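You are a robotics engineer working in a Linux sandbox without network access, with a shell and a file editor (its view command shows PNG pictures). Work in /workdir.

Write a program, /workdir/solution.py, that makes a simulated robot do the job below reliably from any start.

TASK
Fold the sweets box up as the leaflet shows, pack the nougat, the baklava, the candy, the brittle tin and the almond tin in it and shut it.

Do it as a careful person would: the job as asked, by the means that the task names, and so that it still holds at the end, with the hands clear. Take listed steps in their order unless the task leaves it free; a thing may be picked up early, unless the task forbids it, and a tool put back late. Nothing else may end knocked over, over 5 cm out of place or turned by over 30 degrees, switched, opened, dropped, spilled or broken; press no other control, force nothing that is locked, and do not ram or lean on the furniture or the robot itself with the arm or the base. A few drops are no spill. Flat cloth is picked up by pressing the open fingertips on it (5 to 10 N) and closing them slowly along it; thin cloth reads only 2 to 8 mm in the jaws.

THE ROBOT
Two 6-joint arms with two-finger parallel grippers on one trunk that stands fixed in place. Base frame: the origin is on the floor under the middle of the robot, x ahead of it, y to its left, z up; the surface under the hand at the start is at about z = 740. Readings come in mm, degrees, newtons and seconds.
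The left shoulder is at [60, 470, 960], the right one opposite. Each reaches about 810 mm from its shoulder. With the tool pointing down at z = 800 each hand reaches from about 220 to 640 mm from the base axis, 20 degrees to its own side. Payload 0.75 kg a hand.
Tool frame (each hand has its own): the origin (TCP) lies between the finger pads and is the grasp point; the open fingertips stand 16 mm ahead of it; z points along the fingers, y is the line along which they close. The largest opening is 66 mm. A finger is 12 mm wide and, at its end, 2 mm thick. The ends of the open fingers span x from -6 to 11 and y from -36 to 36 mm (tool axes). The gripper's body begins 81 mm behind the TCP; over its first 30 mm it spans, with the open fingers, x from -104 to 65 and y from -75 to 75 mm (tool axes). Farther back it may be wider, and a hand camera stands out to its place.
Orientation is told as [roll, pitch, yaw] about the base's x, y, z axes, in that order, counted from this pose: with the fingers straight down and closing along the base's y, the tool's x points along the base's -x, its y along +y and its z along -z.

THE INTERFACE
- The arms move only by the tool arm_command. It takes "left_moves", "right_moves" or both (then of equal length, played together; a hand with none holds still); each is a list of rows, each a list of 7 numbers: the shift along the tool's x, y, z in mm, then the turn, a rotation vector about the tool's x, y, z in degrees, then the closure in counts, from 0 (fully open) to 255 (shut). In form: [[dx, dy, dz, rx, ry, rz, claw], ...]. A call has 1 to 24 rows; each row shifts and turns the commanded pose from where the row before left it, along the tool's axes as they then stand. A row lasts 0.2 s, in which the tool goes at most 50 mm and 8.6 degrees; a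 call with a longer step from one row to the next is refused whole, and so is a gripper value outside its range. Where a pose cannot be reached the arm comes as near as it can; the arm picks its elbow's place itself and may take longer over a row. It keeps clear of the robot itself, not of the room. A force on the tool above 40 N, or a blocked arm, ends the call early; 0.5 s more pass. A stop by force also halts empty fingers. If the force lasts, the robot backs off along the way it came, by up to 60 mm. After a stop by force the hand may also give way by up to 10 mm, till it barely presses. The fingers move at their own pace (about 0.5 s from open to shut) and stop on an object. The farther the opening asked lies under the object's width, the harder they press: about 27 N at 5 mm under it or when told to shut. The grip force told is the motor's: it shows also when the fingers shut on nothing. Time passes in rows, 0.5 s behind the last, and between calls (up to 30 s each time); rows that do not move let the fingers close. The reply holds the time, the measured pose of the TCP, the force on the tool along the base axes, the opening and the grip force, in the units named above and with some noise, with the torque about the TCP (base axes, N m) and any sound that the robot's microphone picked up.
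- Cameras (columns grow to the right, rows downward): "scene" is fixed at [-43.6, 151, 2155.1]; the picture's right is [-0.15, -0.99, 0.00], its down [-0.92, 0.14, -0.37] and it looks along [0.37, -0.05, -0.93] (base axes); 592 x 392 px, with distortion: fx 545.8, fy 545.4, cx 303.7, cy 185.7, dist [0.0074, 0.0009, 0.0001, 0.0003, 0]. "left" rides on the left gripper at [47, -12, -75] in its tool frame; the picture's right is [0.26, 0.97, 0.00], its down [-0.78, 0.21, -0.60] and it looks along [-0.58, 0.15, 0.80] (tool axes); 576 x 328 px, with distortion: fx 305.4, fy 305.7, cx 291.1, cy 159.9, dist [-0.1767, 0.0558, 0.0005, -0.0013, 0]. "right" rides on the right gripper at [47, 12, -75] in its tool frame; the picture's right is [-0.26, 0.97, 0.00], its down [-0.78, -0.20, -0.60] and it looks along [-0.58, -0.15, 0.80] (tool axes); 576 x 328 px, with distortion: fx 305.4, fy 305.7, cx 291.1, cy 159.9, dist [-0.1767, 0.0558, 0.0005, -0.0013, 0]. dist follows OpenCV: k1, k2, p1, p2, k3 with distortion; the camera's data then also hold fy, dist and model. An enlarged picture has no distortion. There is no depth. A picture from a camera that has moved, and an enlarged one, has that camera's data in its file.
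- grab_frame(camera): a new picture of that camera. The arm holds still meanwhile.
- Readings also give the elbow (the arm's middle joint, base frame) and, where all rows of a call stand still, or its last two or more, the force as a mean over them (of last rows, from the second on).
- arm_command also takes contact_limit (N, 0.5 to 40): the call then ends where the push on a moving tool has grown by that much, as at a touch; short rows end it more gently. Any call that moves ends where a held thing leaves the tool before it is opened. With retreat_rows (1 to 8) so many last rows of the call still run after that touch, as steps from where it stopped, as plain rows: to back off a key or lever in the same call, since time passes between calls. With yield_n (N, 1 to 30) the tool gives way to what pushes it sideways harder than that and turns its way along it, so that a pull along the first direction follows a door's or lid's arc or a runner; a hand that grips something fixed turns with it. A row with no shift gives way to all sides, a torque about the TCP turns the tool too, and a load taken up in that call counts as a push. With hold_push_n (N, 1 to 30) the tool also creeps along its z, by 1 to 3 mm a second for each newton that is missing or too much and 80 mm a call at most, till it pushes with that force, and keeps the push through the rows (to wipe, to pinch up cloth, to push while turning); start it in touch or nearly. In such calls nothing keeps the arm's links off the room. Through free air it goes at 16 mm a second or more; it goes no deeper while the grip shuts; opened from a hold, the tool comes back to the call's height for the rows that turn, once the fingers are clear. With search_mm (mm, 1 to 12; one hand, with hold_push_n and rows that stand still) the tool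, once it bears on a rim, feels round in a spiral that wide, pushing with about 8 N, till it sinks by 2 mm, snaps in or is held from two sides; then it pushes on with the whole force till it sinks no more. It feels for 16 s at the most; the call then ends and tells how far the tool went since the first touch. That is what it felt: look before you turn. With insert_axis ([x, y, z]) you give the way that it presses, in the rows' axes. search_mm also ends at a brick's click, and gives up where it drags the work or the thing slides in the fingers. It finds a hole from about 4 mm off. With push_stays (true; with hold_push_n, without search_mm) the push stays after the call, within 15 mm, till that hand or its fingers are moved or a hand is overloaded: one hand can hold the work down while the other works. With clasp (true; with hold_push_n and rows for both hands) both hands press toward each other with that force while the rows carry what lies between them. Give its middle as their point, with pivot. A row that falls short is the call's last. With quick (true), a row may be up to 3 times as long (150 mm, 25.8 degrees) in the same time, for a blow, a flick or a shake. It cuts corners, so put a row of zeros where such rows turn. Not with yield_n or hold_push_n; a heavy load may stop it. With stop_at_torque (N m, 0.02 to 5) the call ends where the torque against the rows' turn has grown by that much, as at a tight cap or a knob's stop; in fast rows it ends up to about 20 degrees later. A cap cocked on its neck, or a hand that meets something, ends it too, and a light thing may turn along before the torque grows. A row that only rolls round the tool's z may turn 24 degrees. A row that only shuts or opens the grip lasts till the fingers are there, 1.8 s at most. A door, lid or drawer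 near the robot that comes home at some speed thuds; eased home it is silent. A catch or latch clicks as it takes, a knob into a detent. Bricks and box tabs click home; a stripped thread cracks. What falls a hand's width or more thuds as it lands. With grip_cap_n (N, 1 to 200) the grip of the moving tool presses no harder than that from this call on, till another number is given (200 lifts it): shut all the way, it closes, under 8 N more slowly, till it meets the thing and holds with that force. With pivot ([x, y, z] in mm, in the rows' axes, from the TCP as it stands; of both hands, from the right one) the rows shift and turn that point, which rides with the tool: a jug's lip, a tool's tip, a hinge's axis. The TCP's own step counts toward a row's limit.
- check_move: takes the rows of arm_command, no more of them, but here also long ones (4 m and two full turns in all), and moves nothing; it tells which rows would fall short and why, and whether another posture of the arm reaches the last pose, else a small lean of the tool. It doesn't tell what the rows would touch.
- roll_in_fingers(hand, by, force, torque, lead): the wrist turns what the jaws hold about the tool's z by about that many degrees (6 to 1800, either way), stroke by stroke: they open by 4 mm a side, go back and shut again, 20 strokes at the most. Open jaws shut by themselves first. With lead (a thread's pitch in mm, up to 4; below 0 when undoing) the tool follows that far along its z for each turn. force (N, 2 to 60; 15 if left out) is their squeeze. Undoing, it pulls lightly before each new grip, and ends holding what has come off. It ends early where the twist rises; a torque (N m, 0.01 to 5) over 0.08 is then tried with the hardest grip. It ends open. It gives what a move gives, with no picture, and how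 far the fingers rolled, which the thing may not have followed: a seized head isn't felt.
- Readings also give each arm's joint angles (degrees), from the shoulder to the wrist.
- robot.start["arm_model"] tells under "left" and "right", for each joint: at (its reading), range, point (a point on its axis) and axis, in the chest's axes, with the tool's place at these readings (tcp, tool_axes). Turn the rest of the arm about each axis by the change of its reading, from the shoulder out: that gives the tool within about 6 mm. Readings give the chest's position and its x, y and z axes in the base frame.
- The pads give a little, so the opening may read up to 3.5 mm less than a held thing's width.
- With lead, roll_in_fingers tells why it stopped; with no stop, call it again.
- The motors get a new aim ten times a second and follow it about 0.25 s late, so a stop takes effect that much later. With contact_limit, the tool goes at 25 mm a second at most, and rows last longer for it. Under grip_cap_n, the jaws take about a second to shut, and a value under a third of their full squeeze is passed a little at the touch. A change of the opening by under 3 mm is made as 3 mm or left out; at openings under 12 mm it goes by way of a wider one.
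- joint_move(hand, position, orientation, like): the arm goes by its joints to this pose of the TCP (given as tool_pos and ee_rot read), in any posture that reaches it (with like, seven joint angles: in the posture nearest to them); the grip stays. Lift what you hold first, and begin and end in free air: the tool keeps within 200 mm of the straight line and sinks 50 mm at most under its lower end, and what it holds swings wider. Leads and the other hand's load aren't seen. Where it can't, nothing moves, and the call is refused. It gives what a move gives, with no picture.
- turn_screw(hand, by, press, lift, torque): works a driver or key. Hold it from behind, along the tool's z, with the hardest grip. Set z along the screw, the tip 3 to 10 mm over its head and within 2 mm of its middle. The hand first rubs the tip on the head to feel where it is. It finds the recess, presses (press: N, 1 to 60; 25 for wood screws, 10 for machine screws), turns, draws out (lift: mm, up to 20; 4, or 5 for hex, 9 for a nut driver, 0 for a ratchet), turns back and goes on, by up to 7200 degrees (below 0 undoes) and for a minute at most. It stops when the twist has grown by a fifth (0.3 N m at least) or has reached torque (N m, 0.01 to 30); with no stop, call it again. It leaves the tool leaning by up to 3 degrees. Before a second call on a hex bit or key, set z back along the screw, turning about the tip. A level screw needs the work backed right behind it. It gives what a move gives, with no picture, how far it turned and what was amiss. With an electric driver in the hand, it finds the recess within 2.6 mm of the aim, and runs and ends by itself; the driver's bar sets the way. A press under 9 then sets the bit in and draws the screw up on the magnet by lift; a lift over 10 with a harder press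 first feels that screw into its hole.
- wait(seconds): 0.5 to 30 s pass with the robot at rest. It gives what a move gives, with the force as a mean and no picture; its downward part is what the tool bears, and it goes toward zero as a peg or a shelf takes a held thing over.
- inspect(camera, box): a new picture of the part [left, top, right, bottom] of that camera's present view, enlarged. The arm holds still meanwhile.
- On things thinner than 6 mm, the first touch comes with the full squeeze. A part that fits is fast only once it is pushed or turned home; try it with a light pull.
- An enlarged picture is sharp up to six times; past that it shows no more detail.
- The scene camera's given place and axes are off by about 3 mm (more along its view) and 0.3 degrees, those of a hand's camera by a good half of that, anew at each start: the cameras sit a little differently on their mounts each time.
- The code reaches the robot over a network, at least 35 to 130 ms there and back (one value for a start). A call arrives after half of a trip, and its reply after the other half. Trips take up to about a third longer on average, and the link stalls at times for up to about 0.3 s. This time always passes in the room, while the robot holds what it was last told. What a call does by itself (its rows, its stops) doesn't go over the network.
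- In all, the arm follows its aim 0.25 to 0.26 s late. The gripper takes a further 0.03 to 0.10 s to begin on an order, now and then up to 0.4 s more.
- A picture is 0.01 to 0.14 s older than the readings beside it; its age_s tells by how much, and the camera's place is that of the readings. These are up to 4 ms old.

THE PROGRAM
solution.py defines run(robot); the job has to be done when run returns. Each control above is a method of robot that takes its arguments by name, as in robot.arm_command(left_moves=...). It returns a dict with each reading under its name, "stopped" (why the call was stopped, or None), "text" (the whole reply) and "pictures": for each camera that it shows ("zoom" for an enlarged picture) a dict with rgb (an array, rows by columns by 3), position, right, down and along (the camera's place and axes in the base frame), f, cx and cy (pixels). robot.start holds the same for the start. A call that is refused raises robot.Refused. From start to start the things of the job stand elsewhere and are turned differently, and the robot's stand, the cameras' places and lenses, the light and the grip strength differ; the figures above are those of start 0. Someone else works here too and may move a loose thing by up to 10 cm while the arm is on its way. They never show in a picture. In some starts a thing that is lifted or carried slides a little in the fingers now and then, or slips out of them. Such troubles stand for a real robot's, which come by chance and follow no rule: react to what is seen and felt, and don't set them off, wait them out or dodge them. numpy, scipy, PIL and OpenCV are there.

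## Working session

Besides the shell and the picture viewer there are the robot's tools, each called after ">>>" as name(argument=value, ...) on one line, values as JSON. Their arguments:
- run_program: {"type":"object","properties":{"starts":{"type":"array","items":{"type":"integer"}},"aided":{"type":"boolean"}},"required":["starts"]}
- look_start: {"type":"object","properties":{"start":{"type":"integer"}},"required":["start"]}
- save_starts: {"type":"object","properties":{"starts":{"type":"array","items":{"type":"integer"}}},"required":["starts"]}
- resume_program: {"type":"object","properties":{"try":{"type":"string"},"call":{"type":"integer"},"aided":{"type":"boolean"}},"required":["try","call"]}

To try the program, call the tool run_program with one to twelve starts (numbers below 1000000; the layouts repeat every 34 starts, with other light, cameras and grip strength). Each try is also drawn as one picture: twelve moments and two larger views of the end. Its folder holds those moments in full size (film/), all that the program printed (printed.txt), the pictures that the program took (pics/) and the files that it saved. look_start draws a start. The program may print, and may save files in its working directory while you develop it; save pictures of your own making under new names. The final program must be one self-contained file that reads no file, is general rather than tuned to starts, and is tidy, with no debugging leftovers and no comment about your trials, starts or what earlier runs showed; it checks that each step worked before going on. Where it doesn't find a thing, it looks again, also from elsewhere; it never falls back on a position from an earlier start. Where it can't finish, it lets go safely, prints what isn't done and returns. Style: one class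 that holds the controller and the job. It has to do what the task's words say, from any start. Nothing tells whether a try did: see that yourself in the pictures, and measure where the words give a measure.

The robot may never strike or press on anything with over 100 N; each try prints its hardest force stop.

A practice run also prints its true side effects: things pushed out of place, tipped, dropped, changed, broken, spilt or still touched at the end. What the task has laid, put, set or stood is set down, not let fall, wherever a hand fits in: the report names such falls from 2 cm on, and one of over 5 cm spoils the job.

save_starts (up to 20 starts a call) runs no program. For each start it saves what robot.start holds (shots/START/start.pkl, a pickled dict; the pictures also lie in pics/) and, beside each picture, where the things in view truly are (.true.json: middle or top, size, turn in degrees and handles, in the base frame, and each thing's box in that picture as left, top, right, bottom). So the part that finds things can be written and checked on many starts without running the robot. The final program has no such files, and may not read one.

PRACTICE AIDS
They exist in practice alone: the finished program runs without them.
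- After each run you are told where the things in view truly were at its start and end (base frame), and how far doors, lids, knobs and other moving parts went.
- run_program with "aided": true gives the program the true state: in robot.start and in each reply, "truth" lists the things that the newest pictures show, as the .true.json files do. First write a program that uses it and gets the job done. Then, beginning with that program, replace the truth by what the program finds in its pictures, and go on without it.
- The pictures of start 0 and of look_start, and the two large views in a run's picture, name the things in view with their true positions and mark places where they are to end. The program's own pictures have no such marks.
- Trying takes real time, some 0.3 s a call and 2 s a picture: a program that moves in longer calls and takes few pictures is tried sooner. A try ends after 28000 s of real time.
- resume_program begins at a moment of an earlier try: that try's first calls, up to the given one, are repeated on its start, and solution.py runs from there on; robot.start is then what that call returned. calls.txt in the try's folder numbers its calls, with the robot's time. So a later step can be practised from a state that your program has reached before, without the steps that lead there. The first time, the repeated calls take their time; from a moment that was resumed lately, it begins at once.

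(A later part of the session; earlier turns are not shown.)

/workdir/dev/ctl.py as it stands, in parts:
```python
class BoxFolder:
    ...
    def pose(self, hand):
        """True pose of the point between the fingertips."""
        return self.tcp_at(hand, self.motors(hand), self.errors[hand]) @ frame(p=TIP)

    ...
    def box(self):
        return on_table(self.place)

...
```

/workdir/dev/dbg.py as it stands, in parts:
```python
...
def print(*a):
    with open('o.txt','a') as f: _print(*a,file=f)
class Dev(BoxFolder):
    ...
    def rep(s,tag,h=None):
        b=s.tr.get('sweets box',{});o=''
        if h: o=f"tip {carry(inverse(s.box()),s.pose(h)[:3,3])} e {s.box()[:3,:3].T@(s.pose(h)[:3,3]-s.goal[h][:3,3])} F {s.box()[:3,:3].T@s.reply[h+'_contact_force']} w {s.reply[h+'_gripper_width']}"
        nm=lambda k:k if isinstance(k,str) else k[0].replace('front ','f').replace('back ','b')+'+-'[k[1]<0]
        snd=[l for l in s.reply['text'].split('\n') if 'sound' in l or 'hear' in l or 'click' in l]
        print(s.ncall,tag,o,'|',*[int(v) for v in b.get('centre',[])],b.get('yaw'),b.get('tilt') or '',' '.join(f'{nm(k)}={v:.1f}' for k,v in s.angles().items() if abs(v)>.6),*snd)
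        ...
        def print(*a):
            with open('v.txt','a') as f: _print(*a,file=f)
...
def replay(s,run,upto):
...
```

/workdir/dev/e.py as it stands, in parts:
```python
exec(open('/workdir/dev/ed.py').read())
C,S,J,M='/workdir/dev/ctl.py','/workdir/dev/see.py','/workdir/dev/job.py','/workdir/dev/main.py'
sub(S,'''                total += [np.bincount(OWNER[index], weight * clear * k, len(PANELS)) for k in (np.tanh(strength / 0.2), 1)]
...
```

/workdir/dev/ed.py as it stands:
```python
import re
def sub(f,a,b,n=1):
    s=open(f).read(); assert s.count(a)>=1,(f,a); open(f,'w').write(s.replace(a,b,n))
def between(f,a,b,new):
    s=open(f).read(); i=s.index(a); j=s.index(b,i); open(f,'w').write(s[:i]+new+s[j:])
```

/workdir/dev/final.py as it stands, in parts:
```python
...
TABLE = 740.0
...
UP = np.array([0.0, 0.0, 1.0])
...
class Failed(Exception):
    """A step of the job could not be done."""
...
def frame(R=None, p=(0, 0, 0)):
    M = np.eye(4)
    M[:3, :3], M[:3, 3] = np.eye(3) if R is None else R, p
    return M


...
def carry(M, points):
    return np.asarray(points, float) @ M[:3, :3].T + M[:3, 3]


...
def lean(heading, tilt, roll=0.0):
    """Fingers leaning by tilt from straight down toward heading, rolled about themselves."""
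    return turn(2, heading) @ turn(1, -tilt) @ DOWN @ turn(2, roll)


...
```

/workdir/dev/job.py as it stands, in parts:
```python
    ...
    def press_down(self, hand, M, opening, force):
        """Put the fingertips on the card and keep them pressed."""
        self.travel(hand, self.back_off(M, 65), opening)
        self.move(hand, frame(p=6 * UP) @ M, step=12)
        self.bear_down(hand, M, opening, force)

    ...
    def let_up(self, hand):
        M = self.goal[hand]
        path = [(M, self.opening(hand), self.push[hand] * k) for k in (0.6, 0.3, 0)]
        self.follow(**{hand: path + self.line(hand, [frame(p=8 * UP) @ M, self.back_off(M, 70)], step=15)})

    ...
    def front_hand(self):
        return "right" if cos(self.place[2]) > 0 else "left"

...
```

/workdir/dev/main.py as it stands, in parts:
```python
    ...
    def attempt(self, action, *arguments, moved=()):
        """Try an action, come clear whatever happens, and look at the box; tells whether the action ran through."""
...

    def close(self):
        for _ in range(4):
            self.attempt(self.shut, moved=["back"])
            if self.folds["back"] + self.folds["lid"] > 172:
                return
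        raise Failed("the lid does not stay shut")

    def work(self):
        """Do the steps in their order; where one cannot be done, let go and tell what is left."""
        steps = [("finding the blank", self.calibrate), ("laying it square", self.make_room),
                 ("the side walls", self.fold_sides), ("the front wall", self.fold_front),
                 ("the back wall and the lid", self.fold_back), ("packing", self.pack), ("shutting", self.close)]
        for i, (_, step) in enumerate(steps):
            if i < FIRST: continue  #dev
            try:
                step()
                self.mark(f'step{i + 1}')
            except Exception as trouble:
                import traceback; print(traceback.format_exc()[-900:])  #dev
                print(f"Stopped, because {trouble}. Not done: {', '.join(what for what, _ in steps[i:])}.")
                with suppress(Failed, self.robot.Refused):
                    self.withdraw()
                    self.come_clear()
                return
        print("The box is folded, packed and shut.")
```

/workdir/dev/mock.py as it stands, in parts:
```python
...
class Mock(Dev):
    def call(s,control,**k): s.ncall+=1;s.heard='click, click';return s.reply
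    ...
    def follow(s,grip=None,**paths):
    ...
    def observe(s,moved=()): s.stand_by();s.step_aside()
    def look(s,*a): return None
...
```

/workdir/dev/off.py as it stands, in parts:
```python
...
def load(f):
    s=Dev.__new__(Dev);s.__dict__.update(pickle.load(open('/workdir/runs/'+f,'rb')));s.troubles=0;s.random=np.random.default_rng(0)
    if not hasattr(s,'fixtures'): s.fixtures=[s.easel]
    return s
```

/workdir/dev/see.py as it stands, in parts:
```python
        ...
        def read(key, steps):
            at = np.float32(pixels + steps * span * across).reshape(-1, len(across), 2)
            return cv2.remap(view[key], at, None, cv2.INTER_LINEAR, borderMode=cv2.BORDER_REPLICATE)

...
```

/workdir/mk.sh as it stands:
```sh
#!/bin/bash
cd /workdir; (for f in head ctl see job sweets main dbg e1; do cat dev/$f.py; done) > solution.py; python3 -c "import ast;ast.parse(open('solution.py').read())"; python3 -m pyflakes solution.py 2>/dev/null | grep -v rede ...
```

```bash
cd /workdir; tail -18 runs/065_start71/calls.txt | cut -c1-150; ls runs/065_start71; python3 - <<'E'
import pickle,glob
for run in sorted(glob.glob('/workdir/runs/06[015]_*')):
    L=pickle.load(open(f'{run}/log.pkl','rb'))
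    print(run[14:],[(i+1,r['heard']) for i,(c,k,r,*_) in enumerate(L) if r.get('heard')])
E
```

```text
950 1753.1 s arm_command
951 1754.6 s arm_command
952 1756.0 s arm_command
953 1757.4 s arm_command
954 1760.7 s arm_command
955 1762.5 s arm_command
956 1763.7 s arm_command
957 1774.3 s wait
958 1776.7 s arm_command
959 1781.8 s arm_command
960 1782.8 s arm_command
961 1785.9 s arm_command
962 1786.9 s arm_command
963 1787.1 s inspect
964 1787.2 s inspect
965 1789.5 s arm_command
966 1789.6 s inspect
967 1789.7 s inspect
back.pkl
bears.pkl
calls.txt
end.pkl
film
film.png
flap.pkl
left_wing.pkl
log.pkl
o.txt
packed.pkl
pics
printed.txt
right_wing.pkl
seen.pkl
solution.py
step5.pkl
step6.pkl
step7.pkl
v.txt
060_start16 [(472, 'click, click')]
060_start17 [(463, 'click, click')]
060_start20 [(381, 'click, click')]
060_start21 [(409, 'click, click')]
060_start22 [(367, 'click, click')]
060_start45 [(378, 'click, click')]
060_start48 [(387, 'click, click')]
060_start49 [(471, 'click, click')]
060_start52 [(393, 'click, click')]
060_start53 [(428, 'click, click')]
061_start23 [(462, 'click, click')]
061_start68 [(451, 'click, click')]
061_start69 [(428, 'click, click')]
061_start70 [(452, 'click, click')]
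061_start71 [(366, 'click, click')]
061_start72 [(392, 'click, click')]
061_start73 [(390, 'click, click')]
061_start74 [(323, 'click, click')]
061_start82 [(379, 'click, click')]
061_start85 [(434, 'click, click')]
061_start86 [(467, 'click, click')]
061_start89 [(472, 'click, click')]
065_start71 []
```

```bash
cd /workdir; cat > dev/e1.py <<'E'
STATE='065_start71/step6.pkl';FIRST=4
def exp(s):
    replay(s,'065_start71',957)
    front,hand='right','left';s.push[front]=np.zeros(3)
    s.folds.update(back=89.0, lid=93.0, flap=87.0);s.push[hand]=np.array([0,0,-8.,0])
    s.let_up(hand);s.observe(['back'])
    for x,y,R in ((0,-78,lean(s.place[2]+90,0,180)),):
        M=frame(R,carry(s.box(),(x,y,55)))
        s.press_down(front,M,0,-10*UP);s.rep('10',front)
        for f in (14,18,22,26,30):
            s.follow(**{front:[(s.goal[front],0,-f*UP)]*3});s.rep(f'{f}',front)
        s.call('wait',seconds=3);s.rep('waited',front)
        s.let_up(front);s.rep('up',front)
        s.call('wait',seconds=20);s.look(front);s.rep('later',front)
E
./mk.sh
```

```text
(no output)
```

>>> resume_program(try="065_start71", call=957, aided=true)

```text
start 71: the program ran to its end; ended at 1854 s after 28 calls; force stops 0; side effects: none; picture: runs/066_start71/film.png
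truly, at the start (base frame, mm): sweets box middle [423.0, -103.0, 741.0], turned 21.0 degrees; nougat middle [331.0, 434.0, 750.0], turned 170.0 degrees; sweets box inside top [422.0, -101.0, 743.0], turned 21.0 degrees; baklava middle [628.0, 374.0, 750.0], turned 176.0 degrees; candy middle [586.0, 287.0, 750.0], turned -53.0 degrees; brittle tin middle [580.0, -418.0, 750.0], turned 142.0 degrees; almond tin middle [492.0, -411.0, 750.0], turned 4.0 degrees; sweets box lid flap middle [311.0, 189.0, 741.0], turned to 0.0 degrees (shut 90.0, open 0.0); sweets box left side middle [321.0, -142.0, 741.0], turned to 0.0 degrees (shut 90.0, open 0.0); sweets box right lid wing middle [438.0, 135.0, 741.0], turned to 0.0 degrees (shut 90.0, open 0.0); sweets box left front ear middle [360.0, -244.0, 741.0], turned to -0.0 degrees (shut 90.0, open 0.0); sweets box front wall middle [462.0, -205.0, 741.0], turned to -0.0 degrees (shut 90.0, open 0.0); sweets box lid middle [347.0, 96.0, 741.0], turned to -0.0 degrees (shut 90.0, open 0.0); sweets box wall top middle [472.0, -231.0, 741.0], turned to -0.0 degrees (shut 90.0, open 0.0); sweets box inner wall middle [482.0, -258.0, 741.0], turned to -0.0 degrees (shut 90.0, open 0.0); sweets box left back ear middle [282.0, -40.0, 741.0], turned to 0.0 degrees (shut 90.0, open 0.0)
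truly, at the end (base frame, mm): sweets box middle [397.0, -12.0, 741.0], turned 2.0 degrees; sweets box wall top middle [400.0, -93.0, 792.0], turned to 89.6 degrees (shut 90.0, open 0.0); sweets box lid flap middle [399.0, -84.0, 771.0], turned to 87.2 degrees (shut 90.0, open 0.0); sweets box inner wall middle [400.0, -89.0, 767.0], turned to 89.6 degrees (shut 90.0, open 0.0); sweets box front wall middle [400.0, -96.0, 767.0], turned to 89.4 degrees (shut 90.0, open 0.0); sweets box lid middle [397.0, -5.0, 792.0], turned to 92.4 degrees (shut 90.0, open 0.0); sweets box left front ear middle [345.0, -95.0, 767.0], turned to 89.6 degrees (shut 90.0, open 0.0); sweets box right lid wing middle [477.0, -5.0, 772.0], turned to 87.9 degrees (shut 90.0, open 0.0); sweets box left lid wing middle [317.0, -11.0, 772.0], turned to 89.0 degrees (shut 90.0, open 0.0); sweets box right side middle [481.0, -9.0, 767.0], turned to 89.5 degrees (shut 90.0, open 0.0); sweets box left side middle [313.0, -15.0, 767.0], turned to 89.5 degrees (shut 90.0, open 0.0); sweets box back wall middle [394.0, 73.0, 767.0], turned to 87.4 degrees (shut 90.0, open 0.0); box leaflet middle [740.0, 35.0, 873.0], turned -92.0 degrees
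truly, parts that move: sweets box lid flap turns from 90 (shut) to 0 (open) degrees: 0 at the start, 0 to 139.7 on the way, 87.2 at the end; sweets box left side turns from 90 (shut) to 0 (open) degrees: 0 at the start, 0 to 89.5 on the way, 89.5 at the end; sweets box right lid wing turns from 90 (shut) to 0 (open) degrees: 0 at the start, 0 to 148.8 on the way, 87.9 at the end; sweets box left front ear turns from 90 (shut) to 0 (open) degrees: -0 at the start, -0 to 90.8 on the way, 89.6 at the end; sweets box front wall turns from 90 (shut) to 0 (open) degrees: -0 at the start, -0 to 90.5 on the way, 89.4 at the end; sweets box lid turns from 90 (shut) to 0 (open) degrees: -0 at the start, -0.1 to 92.6 on the way, 92.4 at the end; sweets box wall top turns from 90 (shut) to 0 (open) degrees: -0 at the start, -0 to 90.9 on the way, 89.6 at the end; sweets box inner wall turns from 90 (shut) to 0 (open) degrees: -0 at the start, -0 to 102.7 on the way, 89.6 at the end
```

```bash
cd /workdir; cut -c1-200 runs/066_start71/o.txt
```

```text
  share 0.62
967 SEE [395.   -8.7   2.5] err [-2.   2.5  0.3] rim=34(77) inner=131(102) back=88(87) fear+=83(90) side-=91(90) wing-=84(89)
976 10 tip [  0.6 -78.1  55.2] e [-0. -0. -0.] F [-0.7 -2.8  9.4] w 0.0 | 397 -11 741 2.0  rim=77.2 flap=87.6 inner=101.8 front=89.6 fear-=89.6 lid=92.1 wing+=87.9 wing-=89.0 side+=89.5 side-=89.5 bac
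977 14 tip [  0.6 -78.1  55.2] e [ 0.  0. -0.] F [-0.1 -0.2 11.4] w 0.0 | 397 -11 741 2.0  rim=77.2 flap=87.6 inner=101.8 front=89.6 fear-=89.6 lid=92.1 wing+=87.9 wing-=89.0 side+=89.5 side-=89.5 bac
978 18 tip [  0.5 -77.6  55.1] e [-0.2  0.5 -0.2] F [ 0.1  0.1 15.9] w 0.0 | 397 -11 741 2.0  rim=78.1 flap=87.5 inner=101.2 front=90.4 fear-=89.9 lid=92.1 wing+=87.9 wing-=89.0 side+=89.5 side-=89.5 
979 22 tip [  0.5 -77.6  54.6] e [-0.2  0.5 -0.7] F [ 0.8  1.6 18.7] w 0.0 | 397 -11 741 2.0  rim=82.7 flap=86.1 inner=97.8 front=90.2 fear-=89.7 lid=92.3 wing+=87.9 wing-=89.0 side+=89.5 side-=89.5 b
980 26 tip [  0.4 -78.   54. ] e [-0.2  0.1 -1.2] F [ 1.2  0.2 21.2] w 0.0 | 397 -11 741 2.0  rim=89.3 flap=85.9 inner=91.2 front=89.6 fear-=89.6 lid=92.5 wing+=87.9 wing-=89.0 side+=89.5 side-=89.5 b
981 30 tip [  0.4 -78.1  53.9] e [-0.2 -0.  -1.3] F [ 2.6  2.9 25.5] w 0.0 | 397 -11 741 2.0  rim=90.2 flap=85.8 inner=90.3 front=89.5 fear-=89.6 lid=92.5 wing+=87.9 wing-=89.0 side+=89.5 side-=89.5 b
982 waited tip [  0.4 -78.2  53.8] e [-0.2 -0.1 -1.4] F [ 2.8  3.  27.3] w 0.0 | 397 -11 741 2.0  rim=90.9 flap=85.8 inner=89.6 front=89.5 fear-=89.6 lid=92.5 wing+=87.9 wing-=89.0 side+=89.5 side-=89
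983 up tip [  1.4 -78.2 123.6] e [ 0.8 -0.1 -1.6] F [-0.1  0.2 -1.3] w 0.0 | 397 -12 741 2.0  rim=89.6 flap=87.2 inner=89.6 front=89.4 lid=92.4 fear-=89.6 wing+=87.9 wing-=89.0 side+=89.5 side-=89.5 b
985 later tip [  3.6 -76.2 129.5] e [2.9 1.9 4.2] F [ 0.2 -0.2 -1.1] w 0.0 | 397 -12 741 2.0  rim=89.6 flap=87.2 inner=89.6 front=89.4 lid=92.4 fear-=89.6 wing+=87.9 wing-=89.0 side+=89.5 side-=89.5 b
MARK end call 985 t 1853.9 real 1390
```

```bash
cd /workdir; cat > /tmp/p.py <<'E'
J='/workdir/dev/job.py';Mn='/workdir/dev/main.py'
exec(open('/workdir/dev/ed.py').read())
s=open(J).read()
if 'def seat' not in s:
    open(J,'w').write(s.rstrip('\n')+'''

    def seat(self):
        """Press the doubled wall fully home, as its tabs ride up a little while the lid is raised."""
        hand = self.front_hand()
        self.press_down(hand, frame(lean(self.place[2] + 90, 0, 180), carry(self.box(), (0, -78.5, 55))), 0, -12 * UP)
        if self.pose(hand)[2, 3] < TABLE + 51:
            raise Failed("the fingers missed the rim")
        self.follow(**{hand: [(self.goal[hand], 0, -push * UP) for push in np.linspace(14, 29, 12)]})
        self.call("wait", seconds=5)
        self.rep('seated', hand)
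        self.let_up(hand)
''')
    between(Mn,'    def close(self):','    def work(self):','''    def is_shut(self):
        return self.folds["back"] + self.folds["lid"] > 172

    def close(self):
        for _ in range(4):
            if not self.is_shut():
                self.attempt(self.shut, moved=["back"])
            if self.is_shut() and self.attempt(self.seat) and self.is_shut():
                return
        if not self.is_shut():
            raise Failed("the lid does not stay shut")

''')
E
python3 /tmp/p.py; grep -n "def seat\|def leave_rim" dev/job.py; sed -n '/def is_shut/,/def work/p' dev/main.py; cat > dev/e1.py <<'E'
STATE='065_start71/step6.pkl';FIRST=6
def exp(s):
    replay(s,'065_start71',957)
    front,hand='right','left';s.push[front]=np.zeros(3)
    s.folds.update(back=89.0, lid=93.0, flap=87.0);s.push[hand]=np.array([0,0,-8.,0])
    s.let_up(hand);s.observe(['back'])
    s.work()
E
./mk.sh
```

```text
453:    def leave_rim(self, hand):
586:    def seat(self):
    def is_shut(self):
        return self.folds["back"] + self.folds["lid"] > 172

    def close(self):
        for _ in range(4):
            if not self.is_shut():
                self.attempt(self.shut, moved=["back"])
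            if self.is_shut() and self.attempt(self.seat) and self.is_shut():
                return
        if not self.is_shut():
            raise Failed("the lid does not stay shut")

    def work(self):
```

>>> resume_program(try="065_start71", call=957, aided=true)

```text
start 71: the program ran to its end; ended at 1845 s after 30 calls; force stops 0; side effects: none; picture: runs/067_start71/film.png
truly, at the start (base frame, mm): sweets box middle [423.0, -103.0, 741.0], turned 21.0 degrees; nougat middle [331.0, 434.0, 750.0], turned 170.0 degrees; sweets box inside top [422.0, -101.0, 743.0], turned 21.0 degrees; baklava middle [628.0, 374.0, 750.0], turned 176.0 degrees; candy middle [586.0, 287.0, 750.0], turned -53.0 degrees; brittle tin middle [580.0, -418.0, 750.0], turned 142.0 degrees; almond tin middle [492.0, -411.0, 750.0], turned 4.0 degrees; sweets box lid flap middle [311.0, 189.0, 741.0], turned to 0.0 degrees (shut 90.0, open 0.0); sweets box left side middle [321.0, -142.0, 741.0], turned to 0.0 degrees (shut 90.0, open 0.0); sweets box right lid wing middle [438.0, 135.0, 741.0], turned to 0.0 degrees (shut 90.0, open 0.0); sweets box left front ear middle [360.0, -244.0, 741.0], turned to -0.0 degrees (shut 90.0, open 0.0); sweets box front wall middle [462.0, -205.0, 741.0], turned to -0.0 degrees (shut 90.0, open 0.0); sweets box lid middle [347.0, 96.0, 741.0], turned to -0.0 degrees (shut 90.0, open 0.0); sweets box wall top middle [472.0, -231.0, 741.0], turned to -0.0 degrees (shut 90.0, open 0.0); sweets box inner wall middle [482.0, -258.0, 741.0], turned to -0.0 degrees (shut 90.0, open 0.0); sweets box left back ear middle [282.0, -40.0, 741.0], turned to 0.0 degrees (shut 90.0, open 0.0)
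truly, at the end (base frame, mm): sweets box middle [397.0, -11.0, 741.0], turned 2.0 degrees; sweets box wall top middle [400.0, -92.0, 792.0], turned to 88.5 degrees (shut 90.0, open 0.0); sweets box front wall middle [400.0, -96.0, 767.0], turned to 89.4 degrees (shut 90.0, open 0.0); sweets box lid flap middle [400.0, -84.0, 773.0], turned to 87.8 degrees (shut 90.0, open 0.0); sweets box inner wall middle [400.0, -88.0, 767.0], turned to 90.7 degrees (shut 90.0, open 0.0); sweets box lid middle [397.0, -4.0, 793.0], turned to 91.8 degrees (shut 90.0, open 0.0); sweets box right lid wing middle [477.0, -4.0, 773.0], turned to 87.9 degrees (shut 90.0, open 0.0); sweets box right side middle [481.0, -8.0, 767.0], turned to 89.5 degrees (shut 90.0, open 0.0); sweets box back wall middle [394.0, 74.0, 767.0], turned to 87.4 degrees (shut 90.0, open 0.0); sweets box left lid wing middle [317.0, -11.0, 773.0], turned to 89.0 degrees (shut 90.0, open 0.0); sweets box left side middle [313.0, -14.0, 767.0], turned to 89.5 degrees (shut 90.0, open 0.0); box leaflet middle [740.0, 35.0, 873.0], turned -92.0 degrees
truly, parts that move: sweets box lid flap turns from 90 (shut) to 0 (open) degrees: 0 at the start, 0 to 87.8 on the way, 87.8 at the end; sweets box left side turns from 90 (shut) to 0 (open) degrees: 0 at the start, 0 to 89.5 on the way, 89.5 at the end; sweets box right lid wing turns from 90 (shut) to 0 (open) degrees: 0 at the start, 0 to 87.9 on the way, 87.9 at the end; sweets box left front ear turns from 90 (shut) to 0 (open) degrees: -0 at the start, -0 to 89.6 on the way, 89.6 at the end; sweets box front wall turns from 90 (shut) to 0 (open) degrees: -0 at the start, -0 to 89.6 on the way, 89.4 at the end; sweets box lid turns from 90 (shut) to 0 (open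) degrees: -0 at the start, -0 to 92.7 on the way, 91.8 at the end; sweets box wall top turns from 90 (shut) to 0 (open) degrees: -0 at the start, -0 to 89.8 on the way, 88.5 at the end; sweets box inner wall turns from 90 (shut) to 0 (open) degrees: -0 at the start, -0 to 101.8 on the way, 90.7 at the end
```

```bash
cd /workdir; ls runs | tail -3; cut -c1-200 runs/$(ls runs | tail -1)/o.txt
```

```text
065_start71
066_start71
067_start71
  share 0.59
967 SEE [394.5  -8.6   2.7] err [-2.5  2.7  0.5] rim=34(77) inner=131(102) back=87(90) fear+=83(90) side-=93(90) wing-=85(89)
977 seated tip [  2.1 -78.6  53.9] e [ 0.3 -0.3 -1.3] F [-1.4 -1.2 25.3] w 0.0 | 397 -11 741 2.0  rim=89.8 flap=86.2 inner=90.7 front=89.5 lid=92.1 wing+=87.9 side+=89.5 wing-=89.0 side-=89.5 back=87.
  share 0.62
987 SEE [394.7  -9.2   2.5] err [-2.4  2.1  0.4] rim=34(88) inner=131(91) back=84(87) flap=90(88) fear+=83(90) wing-=84(89)
MARK step7 call 987 t 1844.8 real 136
The box is folded, packed and shut.
MARK end call 987 t 1844.8 real 136
```

```bash
cd /workdir; printf 'STATE=None;FIRST=0\ndef exp(s): s.work()\n' > dev/e1.py; ./mk.sh; python3 dev/fin.py
```

```text
unused in search_blank {'total'}
missing set() 2030 lines
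['print("Trouble:", trouble)', 'print("Trouble:", trouble)', 'print(f"Stopped, because {trouble}. Not done: {\', \'.join(what for what, _ in steps[i:])}.")', 'print("The box is folded, packed and shut.")']
```

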